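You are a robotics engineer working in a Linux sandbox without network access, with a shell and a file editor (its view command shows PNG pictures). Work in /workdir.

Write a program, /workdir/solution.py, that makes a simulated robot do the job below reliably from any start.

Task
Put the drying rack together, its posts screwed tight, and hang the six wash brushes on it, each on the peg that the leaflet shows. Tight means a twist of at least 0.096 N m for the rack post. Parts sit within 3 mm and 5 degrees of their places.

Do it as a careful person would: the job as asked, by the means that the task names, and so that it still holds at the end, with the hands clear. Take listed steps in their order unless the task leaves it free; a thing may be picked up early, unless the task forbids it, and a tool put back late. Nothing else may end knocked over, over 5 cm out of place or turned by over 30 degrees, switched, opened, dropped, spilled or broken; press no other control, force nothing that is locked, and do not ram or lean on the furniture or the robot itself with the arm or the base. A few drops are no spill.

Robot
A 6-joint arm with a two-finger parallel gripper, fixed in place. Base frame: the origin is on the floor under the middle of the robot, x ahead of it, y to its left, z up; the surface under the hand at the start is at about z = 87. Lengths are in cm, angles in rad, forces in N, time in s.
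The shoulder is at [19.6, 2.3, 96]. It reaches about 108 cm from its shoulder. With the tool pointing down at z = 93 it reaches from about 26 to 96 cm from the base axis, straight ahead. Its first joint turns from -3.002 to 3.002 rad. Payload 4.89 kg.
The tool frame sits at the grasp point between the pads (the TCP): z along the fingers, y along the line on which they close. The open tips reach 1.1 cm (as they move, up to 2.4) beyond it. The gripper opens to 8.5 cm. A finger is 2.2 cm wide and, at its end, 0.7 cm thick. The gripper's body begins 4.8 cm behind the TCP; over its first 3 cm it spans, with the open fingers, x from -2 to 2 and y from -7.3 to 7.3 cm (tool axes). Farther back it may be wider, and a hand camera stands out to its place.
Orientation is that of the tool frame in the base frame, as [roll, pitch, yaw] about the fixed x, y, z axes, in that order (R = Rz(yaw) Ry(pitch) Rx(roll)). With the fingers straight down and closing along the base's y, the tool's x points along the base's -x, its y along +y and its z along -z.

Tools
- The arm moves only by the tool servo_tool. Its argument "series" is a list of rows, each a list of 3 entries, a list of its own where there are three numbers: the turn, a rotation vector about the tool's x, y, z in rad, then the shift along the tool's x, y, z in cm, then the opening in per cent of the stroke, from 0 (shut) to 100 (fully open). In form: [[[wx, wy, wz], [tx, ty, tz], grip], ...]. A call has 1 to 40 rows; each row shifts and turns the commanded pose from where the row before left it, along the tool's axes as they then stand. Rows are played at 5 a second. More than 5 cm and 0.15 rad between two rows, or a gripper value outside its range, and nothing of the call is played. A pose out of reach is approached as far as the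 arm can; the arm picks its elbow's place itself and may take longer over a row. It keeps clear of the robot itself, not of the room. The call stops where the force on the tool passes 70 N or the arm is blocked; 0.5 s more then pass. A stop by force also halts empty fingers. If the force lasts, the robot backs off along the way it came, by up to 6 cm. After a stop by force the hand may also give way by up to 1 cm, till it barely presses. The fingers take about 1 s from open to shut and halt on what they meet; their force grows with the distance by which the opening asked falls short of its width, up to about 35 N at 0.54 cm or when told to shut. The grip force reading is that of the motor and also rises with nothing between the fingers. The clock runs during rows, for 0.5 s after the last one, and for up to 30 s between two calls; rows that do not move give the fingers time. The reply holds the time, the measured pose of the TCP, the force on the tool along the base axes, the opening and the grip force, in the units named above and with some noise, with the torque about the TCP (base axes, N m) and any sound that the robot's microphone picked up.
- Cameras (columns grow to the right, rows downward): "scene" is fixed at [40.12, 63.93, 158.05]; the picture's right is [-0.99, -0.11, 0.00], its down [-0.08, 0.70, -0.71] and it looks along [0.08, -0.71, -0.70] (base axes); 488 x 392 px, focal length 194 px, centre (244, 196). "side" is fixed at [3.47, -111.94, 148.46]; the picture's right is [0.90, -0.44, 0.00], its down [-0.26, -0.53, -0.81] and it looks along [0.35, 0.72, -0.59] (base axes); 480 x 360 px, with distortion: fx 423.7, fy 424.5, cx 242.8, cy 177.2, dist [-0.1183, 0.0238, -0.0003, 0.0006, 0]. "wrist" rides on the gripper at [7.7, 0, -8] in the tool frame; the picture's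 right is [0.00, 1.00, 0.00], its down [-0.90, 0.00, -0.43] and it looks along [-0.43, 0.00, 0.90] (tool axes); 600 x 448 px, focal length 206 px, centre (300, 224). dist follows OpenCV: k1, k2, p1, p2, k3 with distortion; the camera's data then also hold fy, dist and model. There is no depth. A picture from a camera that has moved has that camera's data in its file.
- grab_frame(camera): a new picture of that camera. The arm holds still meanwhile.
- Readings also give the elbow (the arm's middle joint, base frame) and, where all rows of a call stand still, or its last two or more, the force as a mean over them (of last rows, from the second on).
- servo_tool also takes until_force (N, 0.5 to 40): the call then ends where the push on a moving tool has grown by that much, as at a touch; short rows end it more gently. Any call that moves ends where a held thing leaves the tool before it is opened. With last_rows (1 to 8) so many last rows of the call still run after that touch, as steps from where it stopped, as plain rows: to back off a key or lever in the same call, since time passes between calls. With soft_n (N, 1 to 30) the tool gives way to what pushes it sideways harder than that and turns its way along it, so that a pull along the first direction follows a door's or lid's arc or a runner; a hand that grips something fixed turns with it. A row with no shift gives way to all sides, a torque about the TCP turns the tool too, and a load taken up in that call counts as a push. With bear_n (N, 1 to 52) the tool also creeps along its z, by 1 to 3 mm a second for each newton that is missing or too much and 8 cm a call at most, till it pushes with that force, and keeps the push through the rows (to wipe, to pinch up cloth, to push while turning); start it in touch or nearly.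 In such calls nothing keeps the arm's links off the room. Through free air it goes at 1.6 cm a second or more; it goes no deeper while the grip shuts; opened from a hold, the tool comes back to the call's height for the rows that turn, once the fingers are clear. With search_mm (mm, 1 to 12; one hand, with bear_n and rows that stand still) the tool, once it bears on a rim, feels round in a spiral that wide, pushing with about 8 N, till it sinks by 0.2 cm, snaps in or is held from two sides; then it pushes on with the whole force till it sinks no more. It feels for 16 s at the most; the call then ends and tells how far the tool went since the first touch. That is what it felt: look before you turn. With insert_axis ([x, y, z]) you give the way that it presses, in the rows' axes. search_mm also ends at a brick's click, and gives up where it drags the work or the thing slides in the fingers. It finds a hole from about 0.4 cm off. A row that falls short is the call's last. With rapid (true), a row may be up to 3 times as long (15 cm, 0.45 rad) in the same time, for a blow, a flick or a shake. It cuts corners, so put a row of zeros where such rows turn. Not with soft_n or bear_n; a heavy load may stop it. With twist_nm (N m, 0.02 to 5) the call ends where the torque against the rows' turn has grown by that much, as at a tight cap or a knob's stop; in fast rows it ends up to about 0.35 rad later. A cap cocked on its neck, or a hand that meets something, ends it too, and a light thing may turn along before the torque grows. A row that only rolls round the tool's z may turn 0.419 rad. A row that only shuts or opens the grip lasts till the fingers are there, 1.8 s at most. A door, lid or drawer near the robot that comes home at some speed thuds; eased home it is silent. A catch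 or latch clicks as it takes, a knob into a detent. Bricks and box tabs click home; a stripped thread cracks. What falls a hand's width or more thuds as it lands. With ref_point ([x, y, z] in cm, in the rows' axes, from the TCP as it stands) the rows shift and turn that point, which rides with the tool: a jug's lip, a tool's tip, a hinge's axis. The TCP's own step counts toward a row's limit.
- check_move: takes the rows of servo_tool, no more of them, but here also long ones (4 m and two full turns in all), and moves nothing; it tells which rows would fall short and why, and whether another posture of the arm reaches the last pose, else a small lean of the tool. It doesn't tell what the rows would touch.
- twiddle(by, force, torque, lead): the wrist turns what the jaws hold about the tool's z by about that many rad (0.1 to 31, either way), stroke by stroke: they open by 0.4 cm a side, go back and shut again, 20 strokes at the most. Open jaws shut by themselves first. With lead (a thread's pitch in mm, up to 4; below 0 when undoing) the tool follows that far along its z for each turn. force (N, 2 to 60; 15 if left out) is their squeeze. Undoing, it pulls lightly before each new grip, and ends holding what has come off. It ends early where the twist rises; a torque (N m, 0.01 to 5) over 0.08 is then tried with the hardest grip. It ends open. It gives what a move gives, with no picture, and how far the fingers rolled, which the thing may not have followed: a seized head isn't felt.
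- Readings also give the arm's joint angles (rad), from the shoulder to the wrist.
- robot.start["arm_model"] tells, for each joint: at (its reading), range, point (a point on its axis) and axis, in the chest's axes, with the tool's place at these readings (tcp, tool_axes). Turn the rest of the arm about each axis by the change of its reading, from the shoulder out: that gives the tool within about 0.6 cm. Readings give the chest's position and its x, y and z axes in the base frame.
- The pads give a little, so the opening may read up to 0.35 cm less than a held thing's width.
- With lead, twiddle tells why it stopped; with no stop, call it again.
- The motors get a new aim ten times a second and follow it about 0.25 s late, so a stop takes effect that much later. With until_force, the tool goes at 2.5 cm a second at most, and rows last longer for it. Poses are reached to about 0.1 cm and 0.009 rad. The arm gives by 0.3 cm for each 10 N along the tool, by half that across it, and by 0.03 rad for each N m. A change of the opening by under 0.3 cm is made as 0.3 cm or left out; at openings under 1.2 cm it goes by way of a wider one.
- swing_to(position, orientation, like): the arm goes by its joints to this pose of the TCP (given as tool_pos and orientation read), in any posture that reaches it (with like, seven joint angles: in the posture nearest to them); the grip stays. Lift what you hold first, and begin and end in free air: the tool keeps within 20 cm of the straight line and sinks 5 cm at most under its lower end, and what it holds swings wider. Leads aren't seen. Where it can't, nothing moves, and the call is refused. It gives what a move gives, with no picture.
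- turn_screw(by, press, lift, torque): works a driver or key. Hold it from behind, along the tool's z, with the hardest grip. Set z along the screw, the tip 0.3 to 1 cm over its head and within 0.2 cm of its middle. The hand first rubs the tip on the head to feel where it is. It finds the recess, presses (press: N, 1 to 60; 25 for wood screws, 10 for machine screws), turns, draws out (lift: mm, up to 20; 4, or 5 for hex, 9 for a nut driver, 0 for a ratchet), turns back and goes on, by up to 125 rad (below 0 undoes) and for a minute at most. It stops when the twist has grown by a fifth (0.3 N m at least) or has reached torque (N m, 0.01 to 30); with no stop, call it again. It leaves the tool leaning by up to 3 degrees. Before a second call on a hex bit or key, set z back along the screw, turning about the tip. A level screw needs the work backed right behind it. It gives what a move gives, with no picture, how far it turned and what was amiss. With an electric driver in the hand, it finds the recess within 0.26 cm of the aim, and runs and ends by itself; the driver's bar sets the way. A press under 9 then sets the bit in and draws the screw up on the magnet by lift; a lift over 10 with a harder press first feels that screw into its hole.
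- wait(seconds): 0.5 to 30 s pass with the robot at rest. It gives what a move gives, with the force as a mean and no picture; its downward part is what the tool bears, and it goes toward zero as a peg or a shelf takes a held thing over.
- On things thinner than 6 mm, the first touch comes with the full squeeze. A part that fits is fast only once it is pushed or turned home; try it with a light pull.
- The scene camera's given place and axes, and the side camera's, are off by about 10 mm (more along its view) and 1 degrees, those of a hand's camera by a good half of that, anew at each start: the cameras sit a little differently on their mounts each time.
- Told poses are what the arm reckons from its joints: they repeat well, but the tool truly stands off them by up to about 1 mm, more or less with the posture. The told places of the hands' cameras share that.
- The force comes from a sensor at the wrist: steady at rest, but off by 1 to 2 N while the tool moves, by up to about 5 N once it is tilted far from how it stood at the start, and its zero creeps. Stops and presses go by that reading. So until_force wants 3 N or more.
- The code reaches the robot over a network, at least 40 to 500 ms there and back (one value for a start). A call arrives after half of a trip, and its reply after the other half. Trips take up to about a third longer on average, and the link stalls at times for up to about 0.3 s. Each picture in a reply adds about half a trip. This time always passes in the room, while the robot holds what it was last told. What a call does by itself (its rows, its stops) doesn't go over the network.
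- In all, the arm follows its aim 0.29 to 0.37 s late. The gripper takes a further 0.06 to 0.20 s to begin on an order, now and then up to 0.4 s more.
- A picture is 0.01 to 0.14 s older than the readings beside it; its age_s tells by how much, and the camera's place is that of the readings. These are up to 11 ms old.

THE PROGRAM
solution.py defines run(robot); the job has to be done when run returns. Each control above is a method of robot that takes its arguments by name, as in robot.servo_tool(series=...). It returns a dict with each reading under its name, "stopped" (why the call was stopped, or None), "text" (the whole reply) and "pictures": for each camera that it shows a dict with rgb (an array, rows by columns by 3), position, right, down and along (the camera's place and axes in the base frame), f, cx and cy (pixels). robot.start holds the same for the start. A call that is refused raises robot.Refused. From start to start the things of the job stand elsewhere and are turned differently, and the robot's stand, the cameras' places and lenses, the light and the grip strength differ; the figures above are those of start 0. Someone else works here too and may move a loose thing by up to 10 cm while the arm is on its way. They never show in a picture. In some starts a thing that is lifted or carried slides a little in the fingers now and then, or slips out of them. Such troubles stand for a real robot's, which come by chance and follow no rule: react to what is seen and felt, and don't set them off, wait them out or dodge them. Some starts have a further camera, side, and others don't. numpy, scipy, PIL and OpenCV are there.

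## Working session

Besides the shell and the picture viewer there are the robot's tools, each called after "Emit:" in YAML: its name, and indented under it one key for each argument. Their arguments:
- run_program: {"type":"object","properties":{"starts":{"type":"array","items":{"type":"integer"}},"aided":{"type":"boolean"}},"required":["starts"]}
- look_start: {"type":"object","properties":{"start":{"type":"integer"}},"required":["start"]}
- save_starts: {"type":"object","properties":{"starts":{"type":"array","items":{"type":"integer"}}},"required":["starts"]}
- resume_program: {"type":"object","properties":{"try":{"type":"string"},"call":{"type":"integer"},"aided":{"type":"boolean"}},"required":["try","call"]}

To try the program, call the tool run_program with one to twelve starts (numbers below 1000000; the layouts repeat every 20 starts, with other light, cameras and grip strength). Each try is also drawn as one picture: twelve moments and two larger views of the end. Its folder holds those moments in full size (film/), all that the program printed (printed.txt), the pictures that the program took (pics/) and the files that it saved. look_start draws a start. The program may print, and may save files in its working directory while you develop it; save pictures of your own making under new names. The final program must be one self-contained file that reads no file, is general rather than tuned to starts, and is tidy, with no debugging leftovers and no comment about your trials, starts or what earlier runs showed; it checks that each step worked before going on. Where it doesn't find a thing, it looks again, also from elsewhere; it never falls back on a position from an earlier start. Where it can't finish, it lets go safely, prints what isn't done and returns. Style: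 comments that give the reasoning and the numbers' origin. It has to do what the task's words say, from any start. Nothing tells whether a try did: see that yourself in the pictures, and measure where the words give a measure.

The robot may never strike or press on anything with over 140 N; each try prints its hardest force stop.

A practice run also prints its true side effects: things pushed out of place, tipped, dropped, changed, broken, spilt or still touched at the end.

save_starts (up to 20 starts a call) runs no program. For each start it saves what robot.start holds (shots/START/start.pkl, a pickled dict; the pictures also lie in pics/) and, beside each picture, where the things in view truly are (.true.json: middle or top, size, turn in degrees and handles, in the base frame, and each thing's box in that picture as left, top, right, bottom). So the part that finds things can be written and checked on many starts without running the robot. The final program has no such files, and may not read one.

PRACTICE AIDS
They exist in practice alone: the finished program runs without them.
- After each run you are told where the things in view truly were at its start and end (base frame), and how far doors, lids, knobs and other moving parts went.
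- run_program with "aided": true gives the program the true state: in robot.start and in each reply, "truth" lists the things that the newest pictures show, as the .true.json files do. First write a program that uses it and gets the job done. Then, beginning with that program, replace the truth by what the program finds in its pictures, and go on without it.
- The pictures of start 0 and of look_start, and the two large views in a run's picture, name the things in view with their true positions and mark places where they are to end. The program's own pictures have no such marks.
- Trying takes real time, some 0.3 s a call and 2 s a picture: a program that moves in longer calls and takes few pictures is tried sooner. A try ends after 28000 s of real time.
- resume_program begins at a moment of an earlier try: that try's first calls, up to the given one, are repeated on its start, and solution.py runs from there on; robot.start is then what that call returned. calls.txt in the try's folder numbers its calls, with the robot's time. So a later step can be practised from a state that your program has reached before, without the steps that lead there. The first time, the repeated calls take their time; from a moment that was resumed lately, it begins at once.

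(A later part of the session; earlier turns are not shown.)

```bash
cd /workdir && cat src/g_job.py
```

```text
# ---------------------------------------------------------------------------------------------
# Handling: taking a thing, bringing it to its seat, and letting go.
# ---------------------------------------------------------------------------------------------
class Handler(Bench):
    """A berth is a list of poses that a thing is to go through, the last being its seat."""

    def drawn_back(self, T, distance):
        """The pose drawn back along the fingers. Where the arm is too short for that, the hand leans."""
        back = T @ shift(z=-distance)
        for away in (0.0, 0.1, 0.2):
            leaning = pose(back[:3, 3]) @ self.outward(back[:3, 3], away) @ pose(turn=back[:3, :3])
            q = self.arm.chain.joints(leaning)
            if q is not None and q[2] > 0.4:
                break
        return leaning

    def free_grips(self, thing, T, grips):
        """The grips that the hand can take on a thing at T; tight ones come last."""
        grips = [grip for grip in grips if (T @ grip.T)[2, 2] < -0.6]  # from above, within 53 degrees
        rooms = {width: self.room(thing, width=width, loaded=False) for width in {grip.opening for grip in grips}}
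        gaps = [min(rooms[grip.opening].gap(T @ grip.T, self.drawn_back(T @ grip.T, grip.clear)), 0.4) for grip in grips]
        return [grips[k] for k in np.argsort(np.negative(gaps), kind="stable") if gaps[k] > 0.12]

    def berth_for(self, thing, grip, hold, berths, reserve=0.0):
        """The first of the berths at which the hand has room to bring the thing and to draw back."""
        room = self.room(thing, width=grip.opening, loaded=False)
        room.reserve = reserve
        for k, berth in enumerate(berths):
            hands = [T @ hold for T in berth]
            if room.gap(*hands, self.drawn_back(hands[-1], grip.clear)) > reserve:
                return k
        return None

    def serving(self, thing, grips, berths):
        """The grips that serve at a berth; first those that leave play for a slide in the fingers."""
        return (grip for reserve in (0.1, 0.02) for grip in grips
                if self.berth_for(thing, grip, grip.T, berths, reserve) is not None)

    def take(self, thing, berths, grips=None):
        """Grip a thing, if possible in a way that serves at a berth, after a last close look."""
        name, free = thing.part.name, self.free_grips(thing, thing.T, grips or thing.part.grips)
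        free.sort(key=thing.tried.count)
        for grip in itertools.chain(self.serving(thing, free, berths), free):
            if abs(self.arm.width - grip.opening) > 0.25:
                self.arm.fingers(grip.opening)
            way = self.way_to(self.drawn_back(thing.T @ grip.T, grip.clear))
            if way:
                break
        else:
            thing.lost = True
            raise Trouble("the fingers can't get at the %s" % name)
        self.arm.go(*way)
        found = self.measure(thing, thing.T, [self.snap()], IN_PLANE)
        if not found.good:
            thing.lost = True
            raise Trouble("the %s is not where it was" % name)
        self.settle(thing, found.T)
        at = thing.T @ grip.T
        if self.room(thing, width=grip.opening).gap(at) < 0.05:
            raise Trouble("the %s lies too close to something for this grip" % name)
        thing.tried.append(grip)
        thing.lost, thing.tight = True, False  # until it is in the hand: a failed grip may shift it
        self.arm.go(self.drawn_back(at, grip.clear - 1.0), stride=1.0)
        if self.arm.feel(at, 6.0, stride=0.5) and apart(self.arm.T, at) > 0.3:
            raise Trouble("the fingers met something %.1f cm before the %s" % (apart(self.arm.T, at), name))
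        width = self.arm.fingers(grip.shut)
        if abs(width - grip.width) > 0.35:
            self.arm.fingers(grip.opening)
            raise Trouble("the fingers shut to %.1f cm on the %s" % (width, name))
        self.held, self.grip, self.hold = thing, grip, inv(thing.T) @ self.arm.T
        thing.lost = False

    def lift(self, height):
        self.arm.go(raised(self.arm.aim, height), stride=0.7)

    def open_hand(self):
        self.held.T, self.held.lost, self.held = self.arm.T @ inv(self.hold), True, None
        self.arm.fingers(self.grip.opening)

    def let_go(self):
        self.open_hand()
        self.arm.go(self.drawn_back(self.arm.aim, self.grip.clear), stride=1.0)

    def regard_held(self, view):
        """See how the thing sits in the fingers: it can slide along the pads and turn between them."""
        doubts = [(0.15, 0.06, 0.05, 0.006, 0.015, 0.01)]
        doubts += [(far, 0.1, far, 0.015, 0.2 * far, 0.02) for far in (0.5, 1.2, 2.5)]
        found = self.follow(self.held, view.hand @ inv(self.hold), [view], doubts, self.hold @ shift(z=1.5))
        if found.score < 0.4:
            name = self.held.part.name
            self.set_down()
            raise Trouble("the %s can't be made out in the fingers" % name)
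        self.held.T, self.hold = found.T, inv(found.T) @ view.hand

    def regard_host(self, host, views):
        """See where the base or the rail is now. True if it is seen."""
        base, rail = self.base, self.rail
        if host is base:
            found = self.follow(base, base.T, views, [(far, 0, 0, 0.08 * far) for far in (0.08, 0.3, 1.0)])
            if found.good:
                self.settle(base, found.T)
            return found.good
        # The whole rack tells where its rail is, even if the fingers hide that. The rail itself
        # tells how far the brushes have tipped it over the front of the posts' shoulders.
        rack, edge = self.measure(base, base.T, views, (0.2, 0.2, 0.1, 0.004, 0.004, 0.01), RAIL_SEAT), shift(y=-0.9)
        found = self.measure(rail, rack.T @ rail.seat, views, (0.03, 0.03, 0.02, 0.02, 0.001, 0.002), edge)
        if rack.good or found.good:
            tipped = np.clip(step_between(rack.T @ RAIL_SEAT, found.T)[3], 0, 0.05)
            rail.T, rail.seat = found.T, RAIL_SEAT @ edge @ spin(X, tipped) @ inv(edge)
        return rack.good or found.good

    def bring(self, thing, host, seats, stand_offs, lift, low_over=None):
        """Bring a thing to the last stand-off before one of its seats on the host, and return that
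        seat. At each stand-off one view shows both the thing and the host, so that the errors of
        the camera and of the arm cancel."""
        def berths():
            return [[host.T @ shift(*offset) @ seat for offset in [*stand_offs, (0, 0, 0)]] for seat in seats]

        if not self.held:
            self.take(thing, berths())
            self.lift(lift)
        k = self.berth_for(thing, self.grip, self.hold, berths())
        if k is None:
            self.set_down(lambda T: any(self.serving(thing, self.free_grips(thing, T, thing.part.grips), berths())))
            raise Trouble("the %s has to be taken another way" % thing.part.name)
        if low_over is not None and (self.arm.T @ inv(self.hold))[2, 3] < self.table + 6:
            # Carry it low over the table, and raise it only in front of the rack.
            via = self.base.T @ low_over @ self.hold
            if self.room().gap(via) > 0.5 and self.way_to(via):
                self.travel(via)
        last = len(stand_offs) - 1
        for stage in [*range(last + 1), last, last]:
            self.travel(berths()[k][stage] @ self.hold)
            view = self.snap()
            self.regard_held(view)
            if not self.regard_host(host, [view]):
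                self.base.lost = True
                raise Trouble("the %s is not where it was" % host.part.name)
            error = step_between(berths()[k][stage], thing.T)
            if stage == last and norm(error[:3]) < 0.25 and norm(error[3:]) < 0.03:
                break
        self.arm.go(berths()[k][last] @ self.hold, stride=0.5)
        # The arm's least turn, 0.009 rad, moves a post's foot by 0.13 cm: make up for it by a shift.
        for _ in range(2):
            error = np.array(stand_offs[last]) - self.offset(host, seats[k])
            if norm(error) > 0.07:
                self.arm.go(pose(host.T[:3, :3] @ error) @ self.arm.aim)
        return seats[k]

    def offset(self, host, seat):
        """Where the held thing is, from its seat, in the host's axes."""
        return (inv(host.T) @ self.arm.T @ inv(self.hold))[:3, 3] - seat[:3, 3]

    def lower(self, seat, enough):
        """Lower the held thing onto its seat on the base, by feel. If it stops higher than `enough`
        it bears on a rim: then rub it round in small circles till it drops in, or take it up again."""
        start, high = self.arm.aim, self.offset(self.base, seat)[2]
        bottom = raised(start, -high - 0.5)
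        for radius in (0.0, 0.2, 0.35):  # friction takes 0.1 cm off each
            if radius:
                pressed = raised(start, self.arm.T[2, 3] - start[2, 3] - 0.17)  # the arm gives this much at 5 N
                self.arm.play([shift(x, y) @ pressed for x, y in circle(0, 0, radius)[::2]] + [pressed])
            self.arm.feel(bottom, 9.0, stride=0.2)
            high = self.offset(self.base, seat)[2]
            if high < enough:
                return
        self.arm.go(start, stride=0.5)
        raise Trouble("the %s stopped %.1f cm over its seat" % (self.held.part.name, high))

    def set_down(self, serves=lambda T: True):
        """Lay the held thing on a free patch of table, if possible in a pose that serves."""
        part, room = self.held.part, self.room()
        poses = [self.desk @ level(x, y, 0, yaw + np.pi / 2) @ pose(-apply(rest, part.middle) * (1, 1, 0)) @ rest
                 for rest in (*part.rests, np.eye(4)) for y in (-13, -17, -10, -20)
                 for x in (0, -5, 5, -10, 10) for yaw in ROUND]
        hands = [raised(T, 0.7) @ self.hold for T in poses]  # the tips may touch first
        roomy = [T for T, hand in zip(poses, hands) if room.gap(hand, raised(hand, 3), hand @ shift(z=-5)) > 1.2]
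        for T in itertools.chain(filter(serves, roomy), roomy):
            way = self.way_to(raised(T, 3) @ self.hold)
            if way:
                self.arm.go(*way)
                self.arm.feel(raised(T, -1.0) @ self.hold, 4.0)
                return self.let_go()
        raise Trouble("there is no room to lay the %s down" % part.name)

    def recover(self):
        """After trouble: note if the held thing is gone, and bring empty fingers clear."""
        self.arm.aim = self.arm.T.copy()
        if self.held and (self.arm.emptied or self.arm.width < self.grip.width - 0.35):
            self.open_hand()
        room, back = self.room(), self.drawn_back(self.arm.aim, 5.0)
        if not self.held and room.gap(self.arm.aim) < 1.0 and room.gaps(back)[0] is not None:
            self.arm.go(back, stride=1.0)

    def empty_hand(self):
        """Put down what the hand still holds: on a free patch, or else on whatever lies below it."""
        try:
            if self.held:
                self.set_down()
        except Trouble:
            self.recover()
            if self.held:
                self.arm.feel(raised(self.arm.aim, self.table - self.arm.aim[2, 3]), 4.0, stride=0.5)
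                self.let_go()


# ---------------------------------------------------------------------------------------------
# The job.
# ---------------------------------------------------------------------------------------------
TWIST = 0.15  # N m: half as much again as is asked, since the wrist's reading is off by up to 0.03


class Job(Handler):
    def know(self, thing):
        """Make sure of the base's place, and of this thing's."""
        for one in (self.base, thing):
            if one.lost:
                self.find(one)

    def seated(self, thing, place, slack):
        """Whether a thing, where it was last seen, is in this place; if so, that is noted."""
        if thing.seat is None and thing is not self.held and not thing.lost:
            if thing.part.astray(thing.T, place) < slack:
                thing.seat = inv(self.base.T) @ place
        return thing.seat is not None

    def confirm(self, thing, host, seat, views, slack, doubt=IN_PLANE):
        """Check in these views that a thing that was just let go is on its seat on the host."""
        self.regard_host(host, views)
        found = self.measure(thing, host.T @ seat, views, doubt)
        if found.good:
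            self.settle(thing, found.T)
        if not self.seated(thing, host.T @ seat, slack):
            thing.lost = True
            raise Trouble("the %s is not seen in its place" % thing.part.name)

    # The base.

    def shortfall(self, T):
        """By how much the farther stud of a base at T is out of reach for a hand that points down
        and brings the post."""
        chain = self.arm.chain
        far = max(norm(apply(T, (*stud, 0))[:2] - chain.foot[:2]) for stud in STUDS)
        return far - chain.radius(self.table + STUD_TOP + 1.0 + POST.grips[0].T[2, 3])

    def workable(self, T):
        """Whether, with the base at T, the hand would get at the dishes and the rail, and then,
        with the rack built, at the brushes."""
        def grips(thing):
            return self.free_grips(thing, thing.T, thing.part.grips)

        places = [thing.T for thing in self.things]
        self.settle(self.base, T)
        fine = all(thing.seat is not None or thing.lost or len(grips(thing)) > 3 for thing in (*self.dishes, self.rail))
        for thing, seat in zip((*self.dishes, *self.posts, self.rail), (*DISH_SEATS, *POST_SEATS, RAIL_SEAT)):
            thing.T = T @ seat
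        fine = fine and all(brush.lost or any(self.serving(brush, grips(brush), [[self.rail.T @ seat]]))
                            for brush, seat in zip(self.brushes, BRUSH_SEATS))
        for thing, place in zip(self.things, places):
            thing.T = place
        return fine

    def best_stand(self, sliding):
        """The nearest place for the base where it faces the front, leaves room for the fingers
        round the other things, and has its studs in reach. If it is to slide, the way must be free."""
        now, room = inv(self.desk) @ self.base.T, self.room(self.base, loaded=False)

        def gap(T):
            return room.distances(frame_points(BASE.blocks(self.desk @ T)[:1]))[3:].min()

        def cost(T):
            return (apart(T, now) + 10 * abs(np.sin(heading(T) - heading(now)))
                    + 20 * max(self.shortfall(self.desk @ T) + 0.6, 0) + 6 * max(2.2 - gap(T), 0))

        # The leaflet may stand askew by a quarter: the more to a side, the more to the front.
        stands = [level(x, y, 0, yaw) for x in np.arange(-10, 11.0) for y in np.arange(-14, 0.1, 0.5)
                  for yaw in np.arange(-3, 4) * 0.1 if y <= -0.25 * abs(x) - 12.2 * abs(yaw) - 0.4]
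        least = min(0.7, gap(now)) - 0.1
        for T in sorted(stands, key=cost):
            between = [now @ nudge(step_between(now, T) * s) for s in np.linspace(0, 1, 8)[1:-1]] if sliding else []
            if gap(T) > 0.7 and all(gap(step) > least for step in between) and self.workable(self.desk @ T):
                return self.desk @ T
        return self.desk

    def turn_base(self):
        """The brushes can't be hung from the leaflet's side, so the recesses must face the front."""
        base = self.base
        self.know(base)
        if self.held is not base and base.T[:3, 1] @ self.desk[:3, 1] > 0.8:
            return
        goal = self.best_stand(False)
        if not self.held:
            self.take(base, [[raised(goal, 3.7), goal]])
            self.lift(3.7)
        self.travel(raised(goal, 3.7) @ self.hold, stride=1.5, swing=0.08)
        self.arm.feel(raised(goal, -0.6) @ self.hold, 12.0)  # the base weighs 10 N
        self.leave_base()

    def draw_base(self):
        """Slide the base, with its dishes, nearer if a stud is out of reach."""
        base = self.base
        for _ in range(3):
            if self.held:
                self.leave_base()
            self.know(base)
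            if self.shortfall(base.T) < 0.5 or any(post.tight for post in self.posts):
                return
            goal = self.best_stand(True)
            if self.shortfall(goal) > self.shortfall(base.T) - 0.5:
                return
            self.take(base, [[goal]], FILLED_BASE_GRIPS)
            self.arm.feel(goal @ self.hold, 30.0, stride=0.5)
            self.leave_base()

    def leave_base(self):
        base = self.base
        self.let_go()
        self.settle(base, level(*base.T[:2, 3], self.table, heading(base.T)))
        if not self.regard_host(base, self.look(base.middle, 20, (0, 0.8, -0.8))):
            base.lost = True
            raise Trouble("the base is not where it was put")

    # The parts, in the leaflet's order.

    def put_dish(self, k):
        dish, seat = self.dishes[k], DISH_SEATS[k]
        self.know(dish)
        if self.seated(dish, self.base.T @ seat, 0.3):
            return
        seats = sorted((seat, seat @ spin(Z, np.pi)), key=lambda T: -(self.base.T @ T)[:3, 0] @ dish.T[:3, 0])
        # Over its recess the dish hides that recess's ends, so the first look is from in front of it.
        self.lower(self.bring(dish, self.base, seats, [(0, -4.5, 2.0), (0, 0, 1.6)], 2.0), 0.3)
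        self.let_go()
        self.confirm(dish, self.base, seat, [self.snap()], 0.3)

    def put_post(self, k):
        post, seat = self.posts[k], POST_SEATS[k]
        self.know(post)
        if post.tight and self.seated(post, self.base.T @ seat, 0.3):
            return
        # Before it is screwed, the post rests 0.45 cm over its seat; on top of the stud, 1.25 cm.
        if self.held or POST.astray(post.T, self.base.T @ raised(seat, 0.3)) > 1.2:
            seats = [seat @ spin(Z, turn - np.pi / 2) for turn in ROUND]
            self.lower(self.bring(post, self.base, seats, [(0, 0, 2.2)], 3.0), 0.85)
            if lean(self.arm.T @ DOWN) > 0.04:
                self.let_go()
                raise Trouble("the post stands on its stud, and has to be taken from above")
        else:
            self.take(post, [], POST.grips[:len(ROUND)])
        self.screw(post, self.base.T @ seat)
        views = self.look(apply(post.T, (0, 0, 10)), 24, (0.5, -0.5, 0, 1.0, -1.0), -0.6)
        self.confirm(post, self.base, seat, views, 0.3, (0.4, 0, 0, 0))

    def screw(self, post, stud):
        """Centre the hand over the stud, and turn the post that it holds there until it is tight."""
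        post.T, post.lost, self.held = stud, True, None
        self.arm.fingers(2.8)
        self.arm.go(level(*stud[:2, 3], self.arm.aim[2, 3], heading(self.arm.aim)) @ DOWN, stride=0.5)
        for _ in range(2):  # the thread has four turns of 1 mm, and a call rolls three
            self.arm.adopt(self.robot.twiddle(by=31, force=25, torque=TWIST, lead=1.0))
            post.tight = "torque asked" in self.arm.stopped
            if post.tight:
                break
        self.arm.fingers(3.6)
        self.arm.go(self.drawn_back(self.arm.aim, stud[2, 3] + POST_TOP + 3.8 - self.arm.aim[2, 3]), stride=1.0)
        if not post.tight:
            raise Trouble("the post does not come tight")

    def put_rail(self):
        rail, seat = self.rail, RAIL_SEAT
        self.know(rail)
        if self.seated(rail, self.base.T @ seat, 0.3):
            return
        self.bring(rail, self.base, [seat], [(0, -4.0, 2.8), (0, 0, 2.8)], 2.0, shift(0, -11, 2.5))
        self.lower(seat, 0.3)
        self.let_go()
        self.confirm(rail, self.base, seat, [self.snap()], 0.3)

    def hang_brush(self, k):
        brush, rail, seat = self.brushes[k], self.rail, BRUSH_SEATS[k]
        hung = raised(seat, -EYE_PLAY)
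        self.know(brush)
        if self.seated(brush, rail.T @ hung, 0.7):
            return
        self.bring(brush, rail, [seat], [(0, -3.6, 0), (0, -2.5, 0)], 2.0, level(PEGS[k] / 2, -7.0, 3.0, np.pi / 2))
        start = self.arm.aim
        self.arm.feel(pose(-self.offset(rail, seat)[1] * rail.T[:3, 1]) @ start, 3.0, stride=0.2)
        if self.offset(rail, seat)[1] < -0.3:
            self.arm.go(start, stride=0.5)
            raise Trouble("the %s met the peg's knob" % brush.part.name)
        self.arm.go(raised(self.arm.aim, 0.07 - EYE_PLAY), stride=0.1)
        self.let_go()
        self.confirm(brush, rail, hung, [self.snap()], 0.7, (0.4, 0.05, 0.04, 0.1))

    def inspect(self):
        """Look the rack over from two sides, with the hand well clear of it. What is not seen in
        its place is to be done again."""
        target = apply(self.base.T, (0, 0, 11))
        front = self.from_front(target)
        views = sum((self.look(target, 27, front + side * np.array([1, 0.5, 1.6, 0]), -0.6) for side in (0.45, -0.45)), [])
        self.regard_host(self.base, views)
        for thing in self.things:
            if thing.seat is not None:
                found = self.measure(thing, thing.T, views, (0.3, 0.2, 0.03, 0.03))
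                if found.count > 60 and (found.score < 0.45 or thing.part.astray(found.T, thing.T) > 0.5):
                    thing.seat, thing.lost = None, True

    def attempt(self, name, step, *details):
        """Try a step until it works. Each try begins with what is known by then."""
        for count in range(10):
            try:
                if count:
                    self.recover()
                if count % 4 == 3 and self.held not in (None, self.base):
                    self.set_down()  # to take it afresh, in another way
                step(*details)
                return True
            except (Trouble, self.robot.Refused, np.linalg.LinAlgError) as trouble:
                print("%s: %s" % (name, trouble))
                if isinstance(trouble, Missing):
                    break
        return False

    def assemble(self):
        """Go through the leaflet's steps. Only a brush can be left out without harm to the rest."""
        frame = [("turn the base", self.turn_base), ("left dish", self.put_dish, 0), ("right dish", self.put_dish, 1),
                 ("draw the base near", self.draw_base), ("right post", self.put_post, 1),
                 ("left post", self.put_post, 0), ("rail", self.put_rail)]
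        for step in frame + [(part.name, self.hang_brush, k) for k, part in enumerate(BRUSHES)]:
            if not self.attempt(*step):
                self.attempt("let go", self.empty_hand)
                if step in frame:
                    return

    def work(self):
        parts = [*self.dishes, *self.posts, self.rail, *self.brushes]
        if self.attempt("find the desk", self.find_desk) and self.attempt("survey", self.survey):
            for _ in range(3):
                self.assemble()
                self.attempt("inspect", self.inspect)
                if all(thing.seat is not None for thing in parts):
                    break
        missing = [thing.part.name for thing in parts if thing.seat is None]
        print("Not in place: %s." % ", ".join(missing) if missing else "The rack is built, and the brushes hang on it.")


def run(robot):
    Job(robot).work()
```

```bash
cd /workdir && cat src/c_vision.py src/c_search.py src/x_dev.py
```

```text
# ---------------------------------------------------------------------------------------------
# Seeing: the parts' edges are fitted to pictures of the wrist camera.
# ---------------------------------------------------------------------------------------------
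def tone(rgb):
    """Brightness, redness and blueness as logarithms, so that light and cast only add to them."""
    logs = np.log(np.maximum(rgb, 0) + 8.0)
    return np.stack([logs.mean(-1), logs[..., 0] - logs[..., 1], logs[..., 2] - logs[..., 1]], -1)


class View:
    """One picture of the wrist camera, with where the hand was and how wide it stood."""

    def __init__(self, picture, hand, width, lens):
        rgb = np.asarray(picture["rgb"])
        self.f = float(picture["f"])
        self.centre = np.array([picture["cx"], picture["cy"]], float) - 0.5  # pixel middles
        if picture.get("dist") is not None:
            fy = picture.get("fy", self.f)
            given = np.array([[self.f, 0, self.centre[0]], [0, fy, self.centre[1]], [0, 0, 1]])
            square = np.array([[self.f, 0, self.centre[0]], [0, self.f, self.centre[1]], [0, 0, 1]])
            rgb = cv2.undistort(rgb, given, np.asarray(picture["dist"], float), None, square)
        self.rgb = rgb.astype(np.float32)
        self.hand, self.width = hand, width
        self.lens, self.screens, self._masks = lens, [], {}
        tones = tone(self.rgb[::4, ::4]).reshape(-1, 3)
        # Light wood is about 1.2 times as red, and 0.7 times as blue, as it is green.
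        wooden = (tones[:, 0] > np.log(70)) & (np.abs(tones[:, 1:] - (0.25, -0.38)) < (0.17, 0.2)).all(1)
        self.wood = np.median(tones[wooden] if wooden.mean() > 0.02 else tones, axis=0)

    @property
    def camera(self):
        return self.hand @ self.lens.mount

    def pixels(self, points):
        q = apply(inv(self.camera), points)
        return self.f * q[..., :2] / np.maximum(q[..., 2:], 0.3) + self.centre

    def sample(self, uv, image=None):
        uv = np.clip(uv, -1e4, 1e4).astype(np.float32)
        return cv2.remap(self.rgb if image is None else image, uv[..., 0], uv[..., 1],
                         cv2.INTER_LINEAR, borderMode=cv2.BORDER_CONSTANT)

    def free(self):
        """Where the picture shows the room and not the gripper or its own border."""
        key = (self.lens.mount.tobytes(), self.lens.doubt_px)
        if key not in self._masks:
            mask = np.zeros(self.rgb.shape[:2], np.uint8)
            for corners in gripper_blocks(self.width):
                uv = np.clip(self.pixels(apply(self.hand, corners)), -4000, 4000)
                cv2.fillConvexPoly(mask, cv2.convexHull(np.round(uv).astype(np.int32)), 1)
            grow = 2 * self.lens.doubt_px + 1
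            mask = cv2.dilate(mask, np.ones((grow, grow), np.uint8))
            mask[:3] = mask[-3:] = mask[:, :3] = mask[:, -3:] = 1
            self._masks.clear()
            self._masks[key] = 1 - mask
        return self._masks[key]

    def behind(self, blocks):
        """The same view, in which these boxes hide what lies behind them."""
        view = copy.copy(self)
        view.screens = blocks
        return view

    def shows(self, points):
        shown = (apply(inv(self.camera), points)[..., 2] > 1.0) & (self.colours(points, self.free()) > 0)
        if self.screens:
            into = inv(np.array([middle for middle, _ in self.screens]))
            # A point right beside a box's outline would be drawn onto that outline.
            half = np.array([half for _, half in self.screens])[:, None] + 0.12
            eye = (into @ self.camera[:, 3])[:, None, :3]
            ray = (points - self.camera[:3, 3]) @ into[:, :3, :3].transpose(0, 2, 1) + 1e-9
            cuts = np.array([(-half - eye) / ray, (half - eye) / ray])
            enter, leave = cuts.min(0).max(-1), cuts.max(0).min(-1)
            shown &= ~((enter < leave) & (enter < 1) & (leave > 0)).any(0)
        return shown

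    def colours(self, points, image=None):
        uv = self.pixels(points)
        return self.sample(uv, image) if uv.ndim == 3 else self.sample(uv[None], image)[0]


class Lens:
    """The wrist camera's place on the hand: as told at first, then as calibrated."""

    def __init__(self, mount):
        self.told = self.mount = mount
        self.doubt_px = 22  # 1 cm at the fingers' distance, until the camera is calibrated


def told_camera(picture):
    axes = np.array([picture["right"], picture["down"], picture["along"]], float).T
    return pose(picture["position"], Rotation.from_matrix(axes).as_matrix())


def box(xs, ys, zs):
    return np.array(list(itertools.product(xs, ys, zs)), float)


def tip_reach(width):
    """How far the finger tips stand beyond the TCP: they swing on 5.7 cm links."""
    return -3.25 + np.sqrt(5.65 ** 2 - min(max(width / 2 - 0.6, -0.6), 3.7) ** 2)


def gripper_blocks(width):
    """Convex blocks, in the tool's axes, that cover what the camera sees of the gripper."""
    half, tip = width / 2, tip_reach(width)
    blocks = [np.vstack([box((-1.9, 1.9), (-1.7, 1.7), (-5.2,)), box((-2.0, 2.6), (-3.2, 3.2), (-6.3,)),
                         box((-2.0, 3.7), (-3.7, 3.7), (-9.0,))])]
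    for side in (1, -1):
        flip = np.array([1, side, 1])
        pad = box((-1.1, 1.1), (half, half + 0.75), (tip - 3.8, tip))
        back = np.vstack([box((-0.8, 0.8), (half + 0.5, half + 1.25), (tip - 0.8,)),
                          box((-1.3, 1.3), (half + 0.3, half + 2.2), (tip - 3.8,))])
        knuckle = box((-1.5, 1.5), (half + 0.1, half + 3.0), (tip - 5.2, tip - 3.7))
        links = np.vstack([box((-1.9, 1.9), (half + 0.1, half + 3.0), (tip - 4.9,)),
                           box((-1.9, 1.9), (0.6, 7.0), (-8.5,))])
        blocks += [block * flip for block in (pad, back, knuckle, links)]
    return blocks


class Edges:
    """Points along a part's edges, in its own axes.

    Each has its place, the edge's direction, and the outward normals of the two faces that meet
    there. The second normal is as long as its face is wide. A point with a radius lies on the
    axis of a round piece and stands for that piece's outline, whichever way it is seen.
    """

    def __init__(self, *tables):
        self.table = np.vstack(tables)
        self.place, self.way, self.top, self.side = (self.table[:, i:i + 3] for i in (0, 3, 6, 9))
        self.radius = self.table[:, 12]

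    def where(self, keep):
        return Edges(self.table[keep])


def outline(corners, z, up=1, side=0.0, closed=True, pitch=0.2):
    """Edge points of a counter-clockwise outline on a face at height z that looks up or down."""
    corners = np.asarray(corners, float)
    if closed:
        corners = np.vstack([corners, corners[:1]])
    run = np.r_[0, np.cumsum(norm(np.diff(corners, axis=0), axis=1))]
    count = max(int(round(run[-1] / pitch)), 1)
    at = (np.arange(count) + 0.5) * run[-1] / count
    piece = np.searchsorted(run, at) - 1
    way = unit(corners[piece + 1] - corners[piece])
    table = np.zeros((count, 13))
    table[:, :2] = corners[piece] + way * (at - run[piece])[:, None]
    table[:, 2], table[:, 3:5], table[:, 8] = z, way, up
    table[:, 9], table[:, 10] = way[:, 1] * side, -way[:, 0] * side
    return table


def prism(corners, low, high, **options):
    return np.vstack([outline(corners, high, 1, high - low, **options),
                      outline(corners, low, -1, high - low, **options)])


def rod(start, end, radius, end_radius=None, pitch=0.2):
    start, end = np.asarray(start, float), np.asarray(end, float)
    count = max(int(round(norm(end - start) / pitch)), 1)
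    at = (np.arange(count) + 0.5) / count
    table = np.zeros((count, 13))
    table[:, :3] = start + at[:, None] * (end - start)
    table[:, 3:6] = unit(end - start)
    table[:, 12] = radius + at * ((radius if end_radius is None else end_radius) - radius)
    other = table.copy()
    other[:, 12] *= -1
    return np.vstack([table, other])


def moved(T, table):
    out = table.copy()
    out[:, :3] = apply(T, table[:, :3])
    for i in (3, 6, 9):
        out[:, i:i + 3] = table[:, i:i + 3] @ T[:3, :3].T
    return out


def arc(x, y, radius, start=0.0, end=2 * np.pi, count=24):
    angles = np.linspace(start, end, count + 1)
    return np.c_[x + radius * np.cos(angles), y + radius * np.sin(angles)]


def circle(x, y, radius):
    return arc(x, y, radius)[:-1]


def oblong(length, width, radius=0.0, x=0.0, y=0.0):
    return np.vstack([arc(x + i * (length / 2 - radius), y + j * (width / 2 - radius), radius,
                          k * np.pi / 2, (k + 1) * np.pi / 2, 6 if radius else 0)
                      for k, (i, j) in enumerate(((1, 1), (-1, 1), (-1, -1), (1, -1)))])


PROFILE_STEP = 0.5  # pixels between samples across an edge


class Trace:
    """A part's visible edges as one view would show them, and the contrast found across them."""

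    def __init__(self, edges, T, view, reach):
        eye = apply(inv(T), view.camera[:3, 3])
        sight = eye - edges.place
        distance = norm(sight, axis=1)
        across = np.cross(edges.way, unit(sight))
        slant = norm(across, axis=1)
        ratio = np.clip(edges.radius / np.maximum(distance * slant, 1e-6), -1, 1)
        toward = np.cross(unit(across), edges.way)
        points = edges.place + edges.radius[:, None] * (
            unit(across) * np.sqrt(1 - ratio ** 2)[:, None] + toward * ratio[:, None])
        top_seen = (sight * edges.top).sum(1) > 0.1 * distance
        side_px = view.f * (sight * edges.side).sum(1) / distance ** 2
        # Two edges under 2 px apart blur into one, which lies on neither of them.
        crease = np.where(top_seen, (side_px < 0.4) | (side_px > 2.0), side_px > 2.0)
        seen = np.where(edges.radius != 0, slant > 0.25, crease & (slant > 0.1))
        self.seen = seen & view.shows(apply(T, points))
        self.count = int(self.seen.sum())
        if not self.count:
            return
        points, way = points[self.seen], edges.way[self.seen]
        self.uv = view.pixels(apply(T, points))
        along = unit(view.pixels(apply(T, points + 0.01 * way)) - self.uv)
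        self.normal = np.c_[along[:, 1], -along[:, 0]]

        # Pixels across the edge for each step of the part, and for each step of the camera.
        to_camera = inv(view.camera) @ T
        q = apply(to_camera, points)
        slope = view.f / q[:, 2:] * np.c_[self.normal, -(self.normal * q[:, :2]).sum(1) / q[:, 2]]
        self.by_camera = -np.c_[slope, np.cross(q, slope)]
        slope = slope @ to_camera[:3, :3]
        self.by_part = np.c_[slope, np.cross(points, slope)]

        self.half = int(np.ceil(reach / PROFILE_STEP)) + 2
        offsets = np.arange(-self.half, self.half + 1) * PROFILE_STEP
        line = self.uv[:, None] + offsets[None, :, None] * self.normal[:, None]
        colour = sum(view.sample(line + k * along[:, None]) for k in (-1, 0, 1)) / 3
        change = gaussian_filter1d(colour, 1.2, axis=1, order=1, mode="nearest") / PROFILE_STEP
        # Shadows change brightness alone, so a change of hue counts for more.
        grey = change.mean(2, keepdims=True)
        self.slope = norm(grey + 2.0 * (change - grey), axis=2) / np.sqrt(3)
        light = gaussian_filter1d(colour.mean(2), 5.0, axis=1, mode="nearest")
        contrast = self.slope / (light + 25.0)
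        usable = view.sample(line, view.free()) > 0
        self.strength = usable * contrast ** 2 / (contrast ** 2 + 0.03 ** 2)
        self.peak = np.zeros_like(usable)
        self.peak[:, 1:-1] = ((self.slope[:, 1:-1] >= self.slope[:, :-2])
                              & (self.slope[:, 1:-1] > self.slope[:, 2:]))

    def nearest(self, spread):
        """For each point the offset in pixels of the likeliest edge, and that edge's strength."""
        offsets = np.arange(-self.half, self.half + 1) * PROFILE_STEP
        merit = self.peak * self.strength * np.sqrt(self.slope) * np.exp(-0.5 * (offsets / spread) ** 2)
        best = np.clip(merit.argmax(1), 1, len(offsets) - 2)
        rows = np.arange(self.count)
        before, at, after = (self.slope[rows, best + k] for k in (-1, 0, 1))
        fine = np.clip(0.5 * (before - after) / np.minimum(before - 2 * at + after, -1e-6), -1, 1)
        return offsets[best] + fine * PROFILE_STEP, self.strength[rows, best] * self.peak[rows, best]

    def merit(self, steps, blur):
        """How much edge the points would lie on after each of these steps of the part."""
        ridge = maximum_filter1d(self.peak * self.strength, 1 + 2 * int(blur / PROFILE_STEP / 2), axis=1)
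        ridge = gaussian_filter1d(ridge, max(blur / PROFILE_STEP / 2, 1.0), axis=1)
        index = np.rint(steps @ self.by_part.T / PROFILE_STEP).astype(int) + self.half
        return ridge[np.arange(self.count), np.clip(index, 0, 2 * self.half)].sum(1)


def traces(pairs, T, reach):
    found = (Trace(edges, T, view, reach) for edges, view in pairs)
    return [trace for trace in found if trace.count]


def weights(offset, strength, spread):
    return strength / (1 + (offset / (0.5 * spread)) ** 2) ** 2


class Fit:
    """A part's pose, the share of its edges that is found there, and how many points were in view and found."""

    def __init__(self, T, support=0.0, count=0, hits=0.0):
        self.T, self.support, self.count, self.hits = T, support, count, hits
        self.sureness = np.zeros((6, 6))  # the inverse covariance of a step from T
        self.likeness = 1.0  # how well the colour agrees

    @property
    def score(self):
        return self.support * min(self.count / 60, 1)

    @property
    def good(self):
        """A thing is still there if its edges are: they score 0.6 to 0.9, and grain, shadows or
        other things under 0.45."""
        return self.score > 0.5

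    @property
    def merit(self):
        """In a search the colour counts as well."""
        return self.score * min(self.likeness / 0.55, 1)


def fit(pairs, T, doubt):
    """Fit a part to pairs of edges and a view. `doubt` is how far off T may be, in each of its six freedoms."""
    doubt = np.asarray(doubt, float)
    start, random = T, np.random.default_rng(0)
    # A random search, narrowing round its best tries, gets past the neighbouring edges that
    # would trap a descent.
    for scale in (1.0, 0.3):
        probe = traces(pairs, T, 1.0)
        if not probe:
            return Fit(start)
        swing = np.percentile(np.concatenate([norm(t.by_part * doubt, axis=1) for t in probe]), 80) * scale
        if swing < 0.5:
            break
        found, steps = traces(pairs, T, min(2 * swing + 2, 60)), np.zeros((1, 6))
        for width in (1.0, 0.4, 0.2, 0.1):
            tries = np.repeat(steps, 1200 // len(steps), axis=0)
            steps = np.vstack([steps, tries + random.uniform(-1, 1, tries.shape) * doubt * scale * width])
            steps = np.clip(steps, -1.2 * doubt * scale, 1.2 * doubt * scale)
            merit = sum(t.merit(steps, 0.25 * swing * width) for t in found)
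            steps = steps[np.argsort(1.5 * ((steps / np.maximum(doubt, 1e-6)) ** 2).sum(1) - merit)[:40]]
        T = T @ nudge(steps[0])
    for spread in (1.5, 1.0, 1.0, 0.7, 0.7):
        stiff = np.diag(1 / np.maximum(doubt, 1e-5) ** 2)
        normal, right = stiff.copy(), -stiff @ step_between(start, T)
        for trace in traces(pairs, T, 3.0):
            offset, strength = trace.nearest(spread)
            w = weights(offset, strength, spread) / 0.5 ** 2
            normal += trace.by_part.T @ (trace.by_part * w[:, None])
            right += trace.by_part.T @ (w * offset)
        T = T @ nudge(np.linalg.solve(normal, right))
    found = rate(pairs, T)
    found.sureness = normal - stiff
    return found


def rate(pairs, T):
    """A long part that has moved along itself still matches its long edges. So the share of all
    edges that are found is averaged with that of the edges across the worst direction."""
    found = traces(pairs, T, 3.0)
    if not found:
        return Fit(T)
    offset, strength = (np.concatenate(column) for column in zip(*(trace.nearest(0.7) for trace in found)))
    hit = strength * np.exp(-0.5 * (offset / 0.6) ** 2)
    across, few = unit(np.vstack([trace.by_part[:, :3] for trace in found])), 4 * np.eye(3)
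    worst = eigh(across.T * hit @ across + few * hit.mean(), across.T @ across + few)[0][0]
    return Fit(T, (hit.mean() + worst) / 2, len(hit), hit.sum())


def calibrate(lens, T, sightings, height_doubt=10.0):
    """Find the camera's true place on the hand from sightings, pairs of a view and a fit, of a
    thing that lies level near T. With the right mount they all tell of the same pose.

    Returns that pose and the number of sightings that agree with it.
    """
    # The arm's own errors, 0.04 cm and 0.002 rad, bound what one view can tell.
    floor = np.diag(np.repeat([0.04, 0.002], 3) ** 2)
    seen = [(view.hand, inv(view.camera) @ found.T, np.linalg.cholesky(inv(inv(found.sureness + 1e-3 * np.eye(6)) + floor)).T)
            for view, found in sightings]

    def placed(p):
        return shift(*p[6:9]) @ T @ spin(Z, p[9])

    def misfit(p):
        mount = lens.mount @ nudge(p[:6])
        told = np.r_[step_between(lens.told, mount) / np.repeat([0.8, 0.012], 3), p[8] / height_doubt]
        return np.concatenate([told] + [root @ step_between(sighted, inv(hand @ mount) @ placed(p))
                                        for hand, sighted, root in seen])

    p = least_squares(misfit, np.zeros(10), x_scale="jac").x
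    p = least_squares(misfit, p, x_scale="jac", loss="cauchy", f_scale=2.0).x
    agreeing = int((norm(misfit(p)[7:].reshape(-1, 6), axis=1) < 6).sum())
    lens.mount = lens.mount @ nudge(p[:6])
    return placed(p), agreeing


def edge_field(rgb):
    """For each pixel how sure an edge is (0 to 1) and, as an angle doubled, which way it faces."""
    smooth = cv2.GaussianBlur(rgb, (0, 0), 0.7)
    light = cv2.GaussianBlur(rgb.mean(2), (0, 0), 2.5) + 25.0
    change = (cv2.Sobel(smooth, -1, 1, 0) + 1j * cv2.Sobel(smooth, -1, 0, 1)) / 8
    grey = change.mean(2, keepdims=True)
    doubled = ((grey + 2.0 * (change - grey)) ** 2).mean(2) / light ** 2
    return doubled / (np.abs(doubled) + 0.035 ** 2)


def peaks(score, size):
    """The indices of the highest local maxima, best first."""
    found = np.argwhere((score == maximum_filter(score, size, mode="wrap")) & (score > -0.15))
    return found[np.argsort(-score[tuple(found.T)])[:40]]


def grid(centre, half, pitch, z):
    ticks = np.arange(-half, half, pitch)
    x, y = np.meshgrid(centre[0] + ticks, centre[1] + ticks)
    return np.dstack([x, y, np.full_like(x, z)])


def search_lying(part, lying, views, centre, half):
    """Likely poses of a part that rests as `lying` has it, but anywhere and turned any way.

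    The views are redrawn as a plan at the height of the part's upper edges, and the part's
    drawing, edges and paint, is slid and turned over that plan.
    """
    pitch = part.grain
    table = moved(lying, part.edges.table)
    place, way, radius = table[:, :3], table[:, 3:6], table[:, 12]
    place = place + radius[:, None] * unit(np.cross(way, Z))
    upper = (np.abs(way[:, 2]) < 0.5) & ((radius != 0) | (table[:, 8] > 0.5))
    place, way = place[upper], way[upper]
    middle = np.r_[(place.min(0) + place.max(0))[:2] / 2, 0]
    paint = apply(lying, part.paint) - middle
    place = place - middle

    places = grid(centre, half, pitch, place[:, 2].mean())
    plan, cover = np.zeros(places.shape, np.float32), np.zeros(places.shape[:2], np.float32)
    for view in views:
        rgb = view.colours(places)
        shown = cv2.erode(view.shows(places).astype(np.uint8), np.ones((5, 5), np.uint8))
        field = edge_field(rgb)
        plan += shown[..., None] * np.dstack([field.real, field.imag, part.likeness(tone(rgb) - view.wood) - 1])
        cover += shown
    plan /= np.maximum(cover, 1)[..., None]

    reach = int(norm(place[:, :2], axis=1).max() / pitch) + 2
    plan = cv2.copyMakeBorder(plan, reach, reach, reach, reach, cv2.BORDER_CONSTANT)
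    span = np.pi if part.even else 2 * np.pi
    yaws = np.linspace(0, span, int(span * reach / 2.5), endpoint=False)
    scores = np.zeros((len(yaws), *cover.shape), np.float32)
    for k, yaw in enumerate(yaws):
        drawing = np.zeros((2 * reach + 1, 2 * reach + 1, 3), np.float32)
        facing = -np.exp(2j * (np.arctan2(way[:, 1], way[:, 0]) + yaw)) / len(place)
        for points, layer, value in ((place, 0, facing.real), (place, 1, facing.imag), (paint, 2, 0.5 / len(paint))):
            cell = np.rint(apply(spin(Z, yaw), points) / pitch).astype(int) + reach
            np.add.at(drawing, (cell[:, 1], cell[:, 0], layer), value)
        scores[k] = cv2.matchTemplate(plan, drawing, cv2.TM_CCORR)
    return [level(*places[row, column, :2], 0, yaws[k]) @ pose(-middle) @ lying
            for k, row, column in peaks(scores, (9, 15, 15))]


def search_standing(radius, low, high, views, centre, half):
    """Likely places of an upright rod: where both its flanks lie on edges in all the views."""
    places = grid(centre, half, 0.25, 0.0)
    total, cover = np.zeros(places.shape[:2]), np.zeros(places.shape[:2])
    for view in views:
        field = edge_field(view.rgb)
        field = np.dstack([field.real, field.imag, view.free()]).astype(np.float32)
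        flank = radius * unit(np.cross(places - view.camera[:3, 3], Z))
        for side in (-1, 1):
            ends = [view.pixels(places + side * flank + z * Z) for z in (low, high)]
            run = (ends[1] - ends[0]) @ (1, 1j)
            facing = -np.conj(run / np.maximum(np.abs(run), 20)) ** 2
            for z in np.linspace(low, high, 8):
                seen = view.colours(places + side * flank + z * Z, field)
                total += seen[..., 2] * ((seen[..., 0] + 1j * seen[..., 1]) * facing).real
                cover += seen[..., 2]
    score = total / np.maximum(cover, 0.7 * 16 * len(views))
    return [places[row, column, :2] for row, column in peaks(score, 9)]


import pickle, time as _time
np.set_printoptions(precision=3, suppress=True, linewidth=220)
LOG = []; NOTES = []
def _dev():
    global run
    calls = [0]
    class Spy:
        def __init__(self, robot):
            self._r = robot; self.start = robot.start; self.Refused = robot.Refused
        def __getattr__(self, name):
            f = getattr(self._r, name)
            def g(**k):
                r = f(**k); calls[0] += 1
                if r.get('truth') is not None: Spy.truth = r['truth']
                if name != 'grab_frame':
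                    odd = [(a, str(b)[:120]) for a, b in r.items() if not a.startswith('stopped') and a not in ('text','pictures','truth','time','tool_pos','orientation','contact_force','ft_torque','grip_width','finger_force','joint angles','elbow','chest position','chest axes',"joints allow a turn about the tool's z of") and 'mean' not in a]
                    print('    #%d %s t%.0f' % (calls[0], name[:5], r['time']), len(k.get('series', [])), {a: b for a, b in k.items() if a not in ('series', 'insert_axis')} or '', r['tool_pos'], 'F', r['contact_force'], 'w', r['grip_width'], (r.get('stopped') or '')[:70], odd or '')
                return r
            return g
    Spy.truth = None
    snap, measure, attempt, offset = Bench.snap, Bench.measure, Job.attempt, Job.offset
    def snap2(self):
        v = snap(self); v.n = len(LOG); v.truth = Spy.truth
        LOG.append(dict(call=calls[0], jpg=cv2.imencode('.png', v.rgb.astype(np.uint8))[1], f=v.f, centre=v.centre, hand=v.hand, width=v.width, truth=Spy.truth, mount=self.lens.mount, told=self.lens.told,
                        state=[(t.T, t.lost, t.seat) for t in self.things], desk=self.desk, fixtures=list(self.fixtures), held=self.things.index(self.held) if self.held else None, hold=self.hold,
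                        grip=vars(self.grip) if self.grip else None, doubt_px=self.lens.doubt_px))
        print('    #%d view %d' % (calls[0], v.n))
        return v
    def measure2(self, thing, T, views, doubt, pivot=None):
        f = measure(self, thing, T, views, doubt, pivot)
        if not quiet[0]:
            print('      fit %s v%s s%.2f l%.2f n%d' % (thing.part.name, [v.n for v in views], f.support, f.likeness, f.count), 'step', step_between(T, f.T), 'mid', apply(f.T, thing.part.middle))
        return f
    quiet = [0]
    def hush(name):
        old = getattr(Bench, name)
        def new(self, *a, **k):
            quiet[0] += 1; t0 = _time.process_time()
            try: r = old(self, *a, **k)
            finally: quiet[0] -= 1
            rs = r if isinstance(r, list) else [r]
            print('      %s %s cpu %.1f' % (name, a[0].part.name if name == 'spot' else '', _time.process_time() - t0), *['[%s s%.2f l%.2f n%d]' % (f.T[:3, 3].round(1), f.support, f.likeness, f.count) for f in rs[:3] if f.T is not None])
            return r
        setattr(Bench, name, new)
    hush('spot'); hush('sight_base')
    def attempt2(self, name, *step):
        print('==', name, '#%d' % calls[0], 'cpu %.0f' % _time.process_time())
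        def spy(*a):
            try: step[0](*a)
            except Trouble as t: NOTES.append('#%d %s: %s' % (calls[0], name, t)); raise
        r = attempt(self, name, spy, *step[1:])
        if name.startswith('find'): print('   mount', step_between(self.lens.told, self.lens.mount), 'desk', self.desk[:3, 3], np.degrees(heading(self.desk)))
        return r
    def offset2(self, host, seat):
        o = offset(self, host, seat); print('      offset', o); return o
    Bench.snap, Bench.measure, Job.attempt, Job.offset = snap2, measure2, attempt2, offset2
    plain = run
    def run(robot):
        try: plain(Spy(robot))
        finally:
            pickle.dump(LOG, open('log.pkl', 'wb')); print('.' * 1500); print('\n'.join(NOTES)); print('cpu %.0f' % _time.process_time())
_dev()
```

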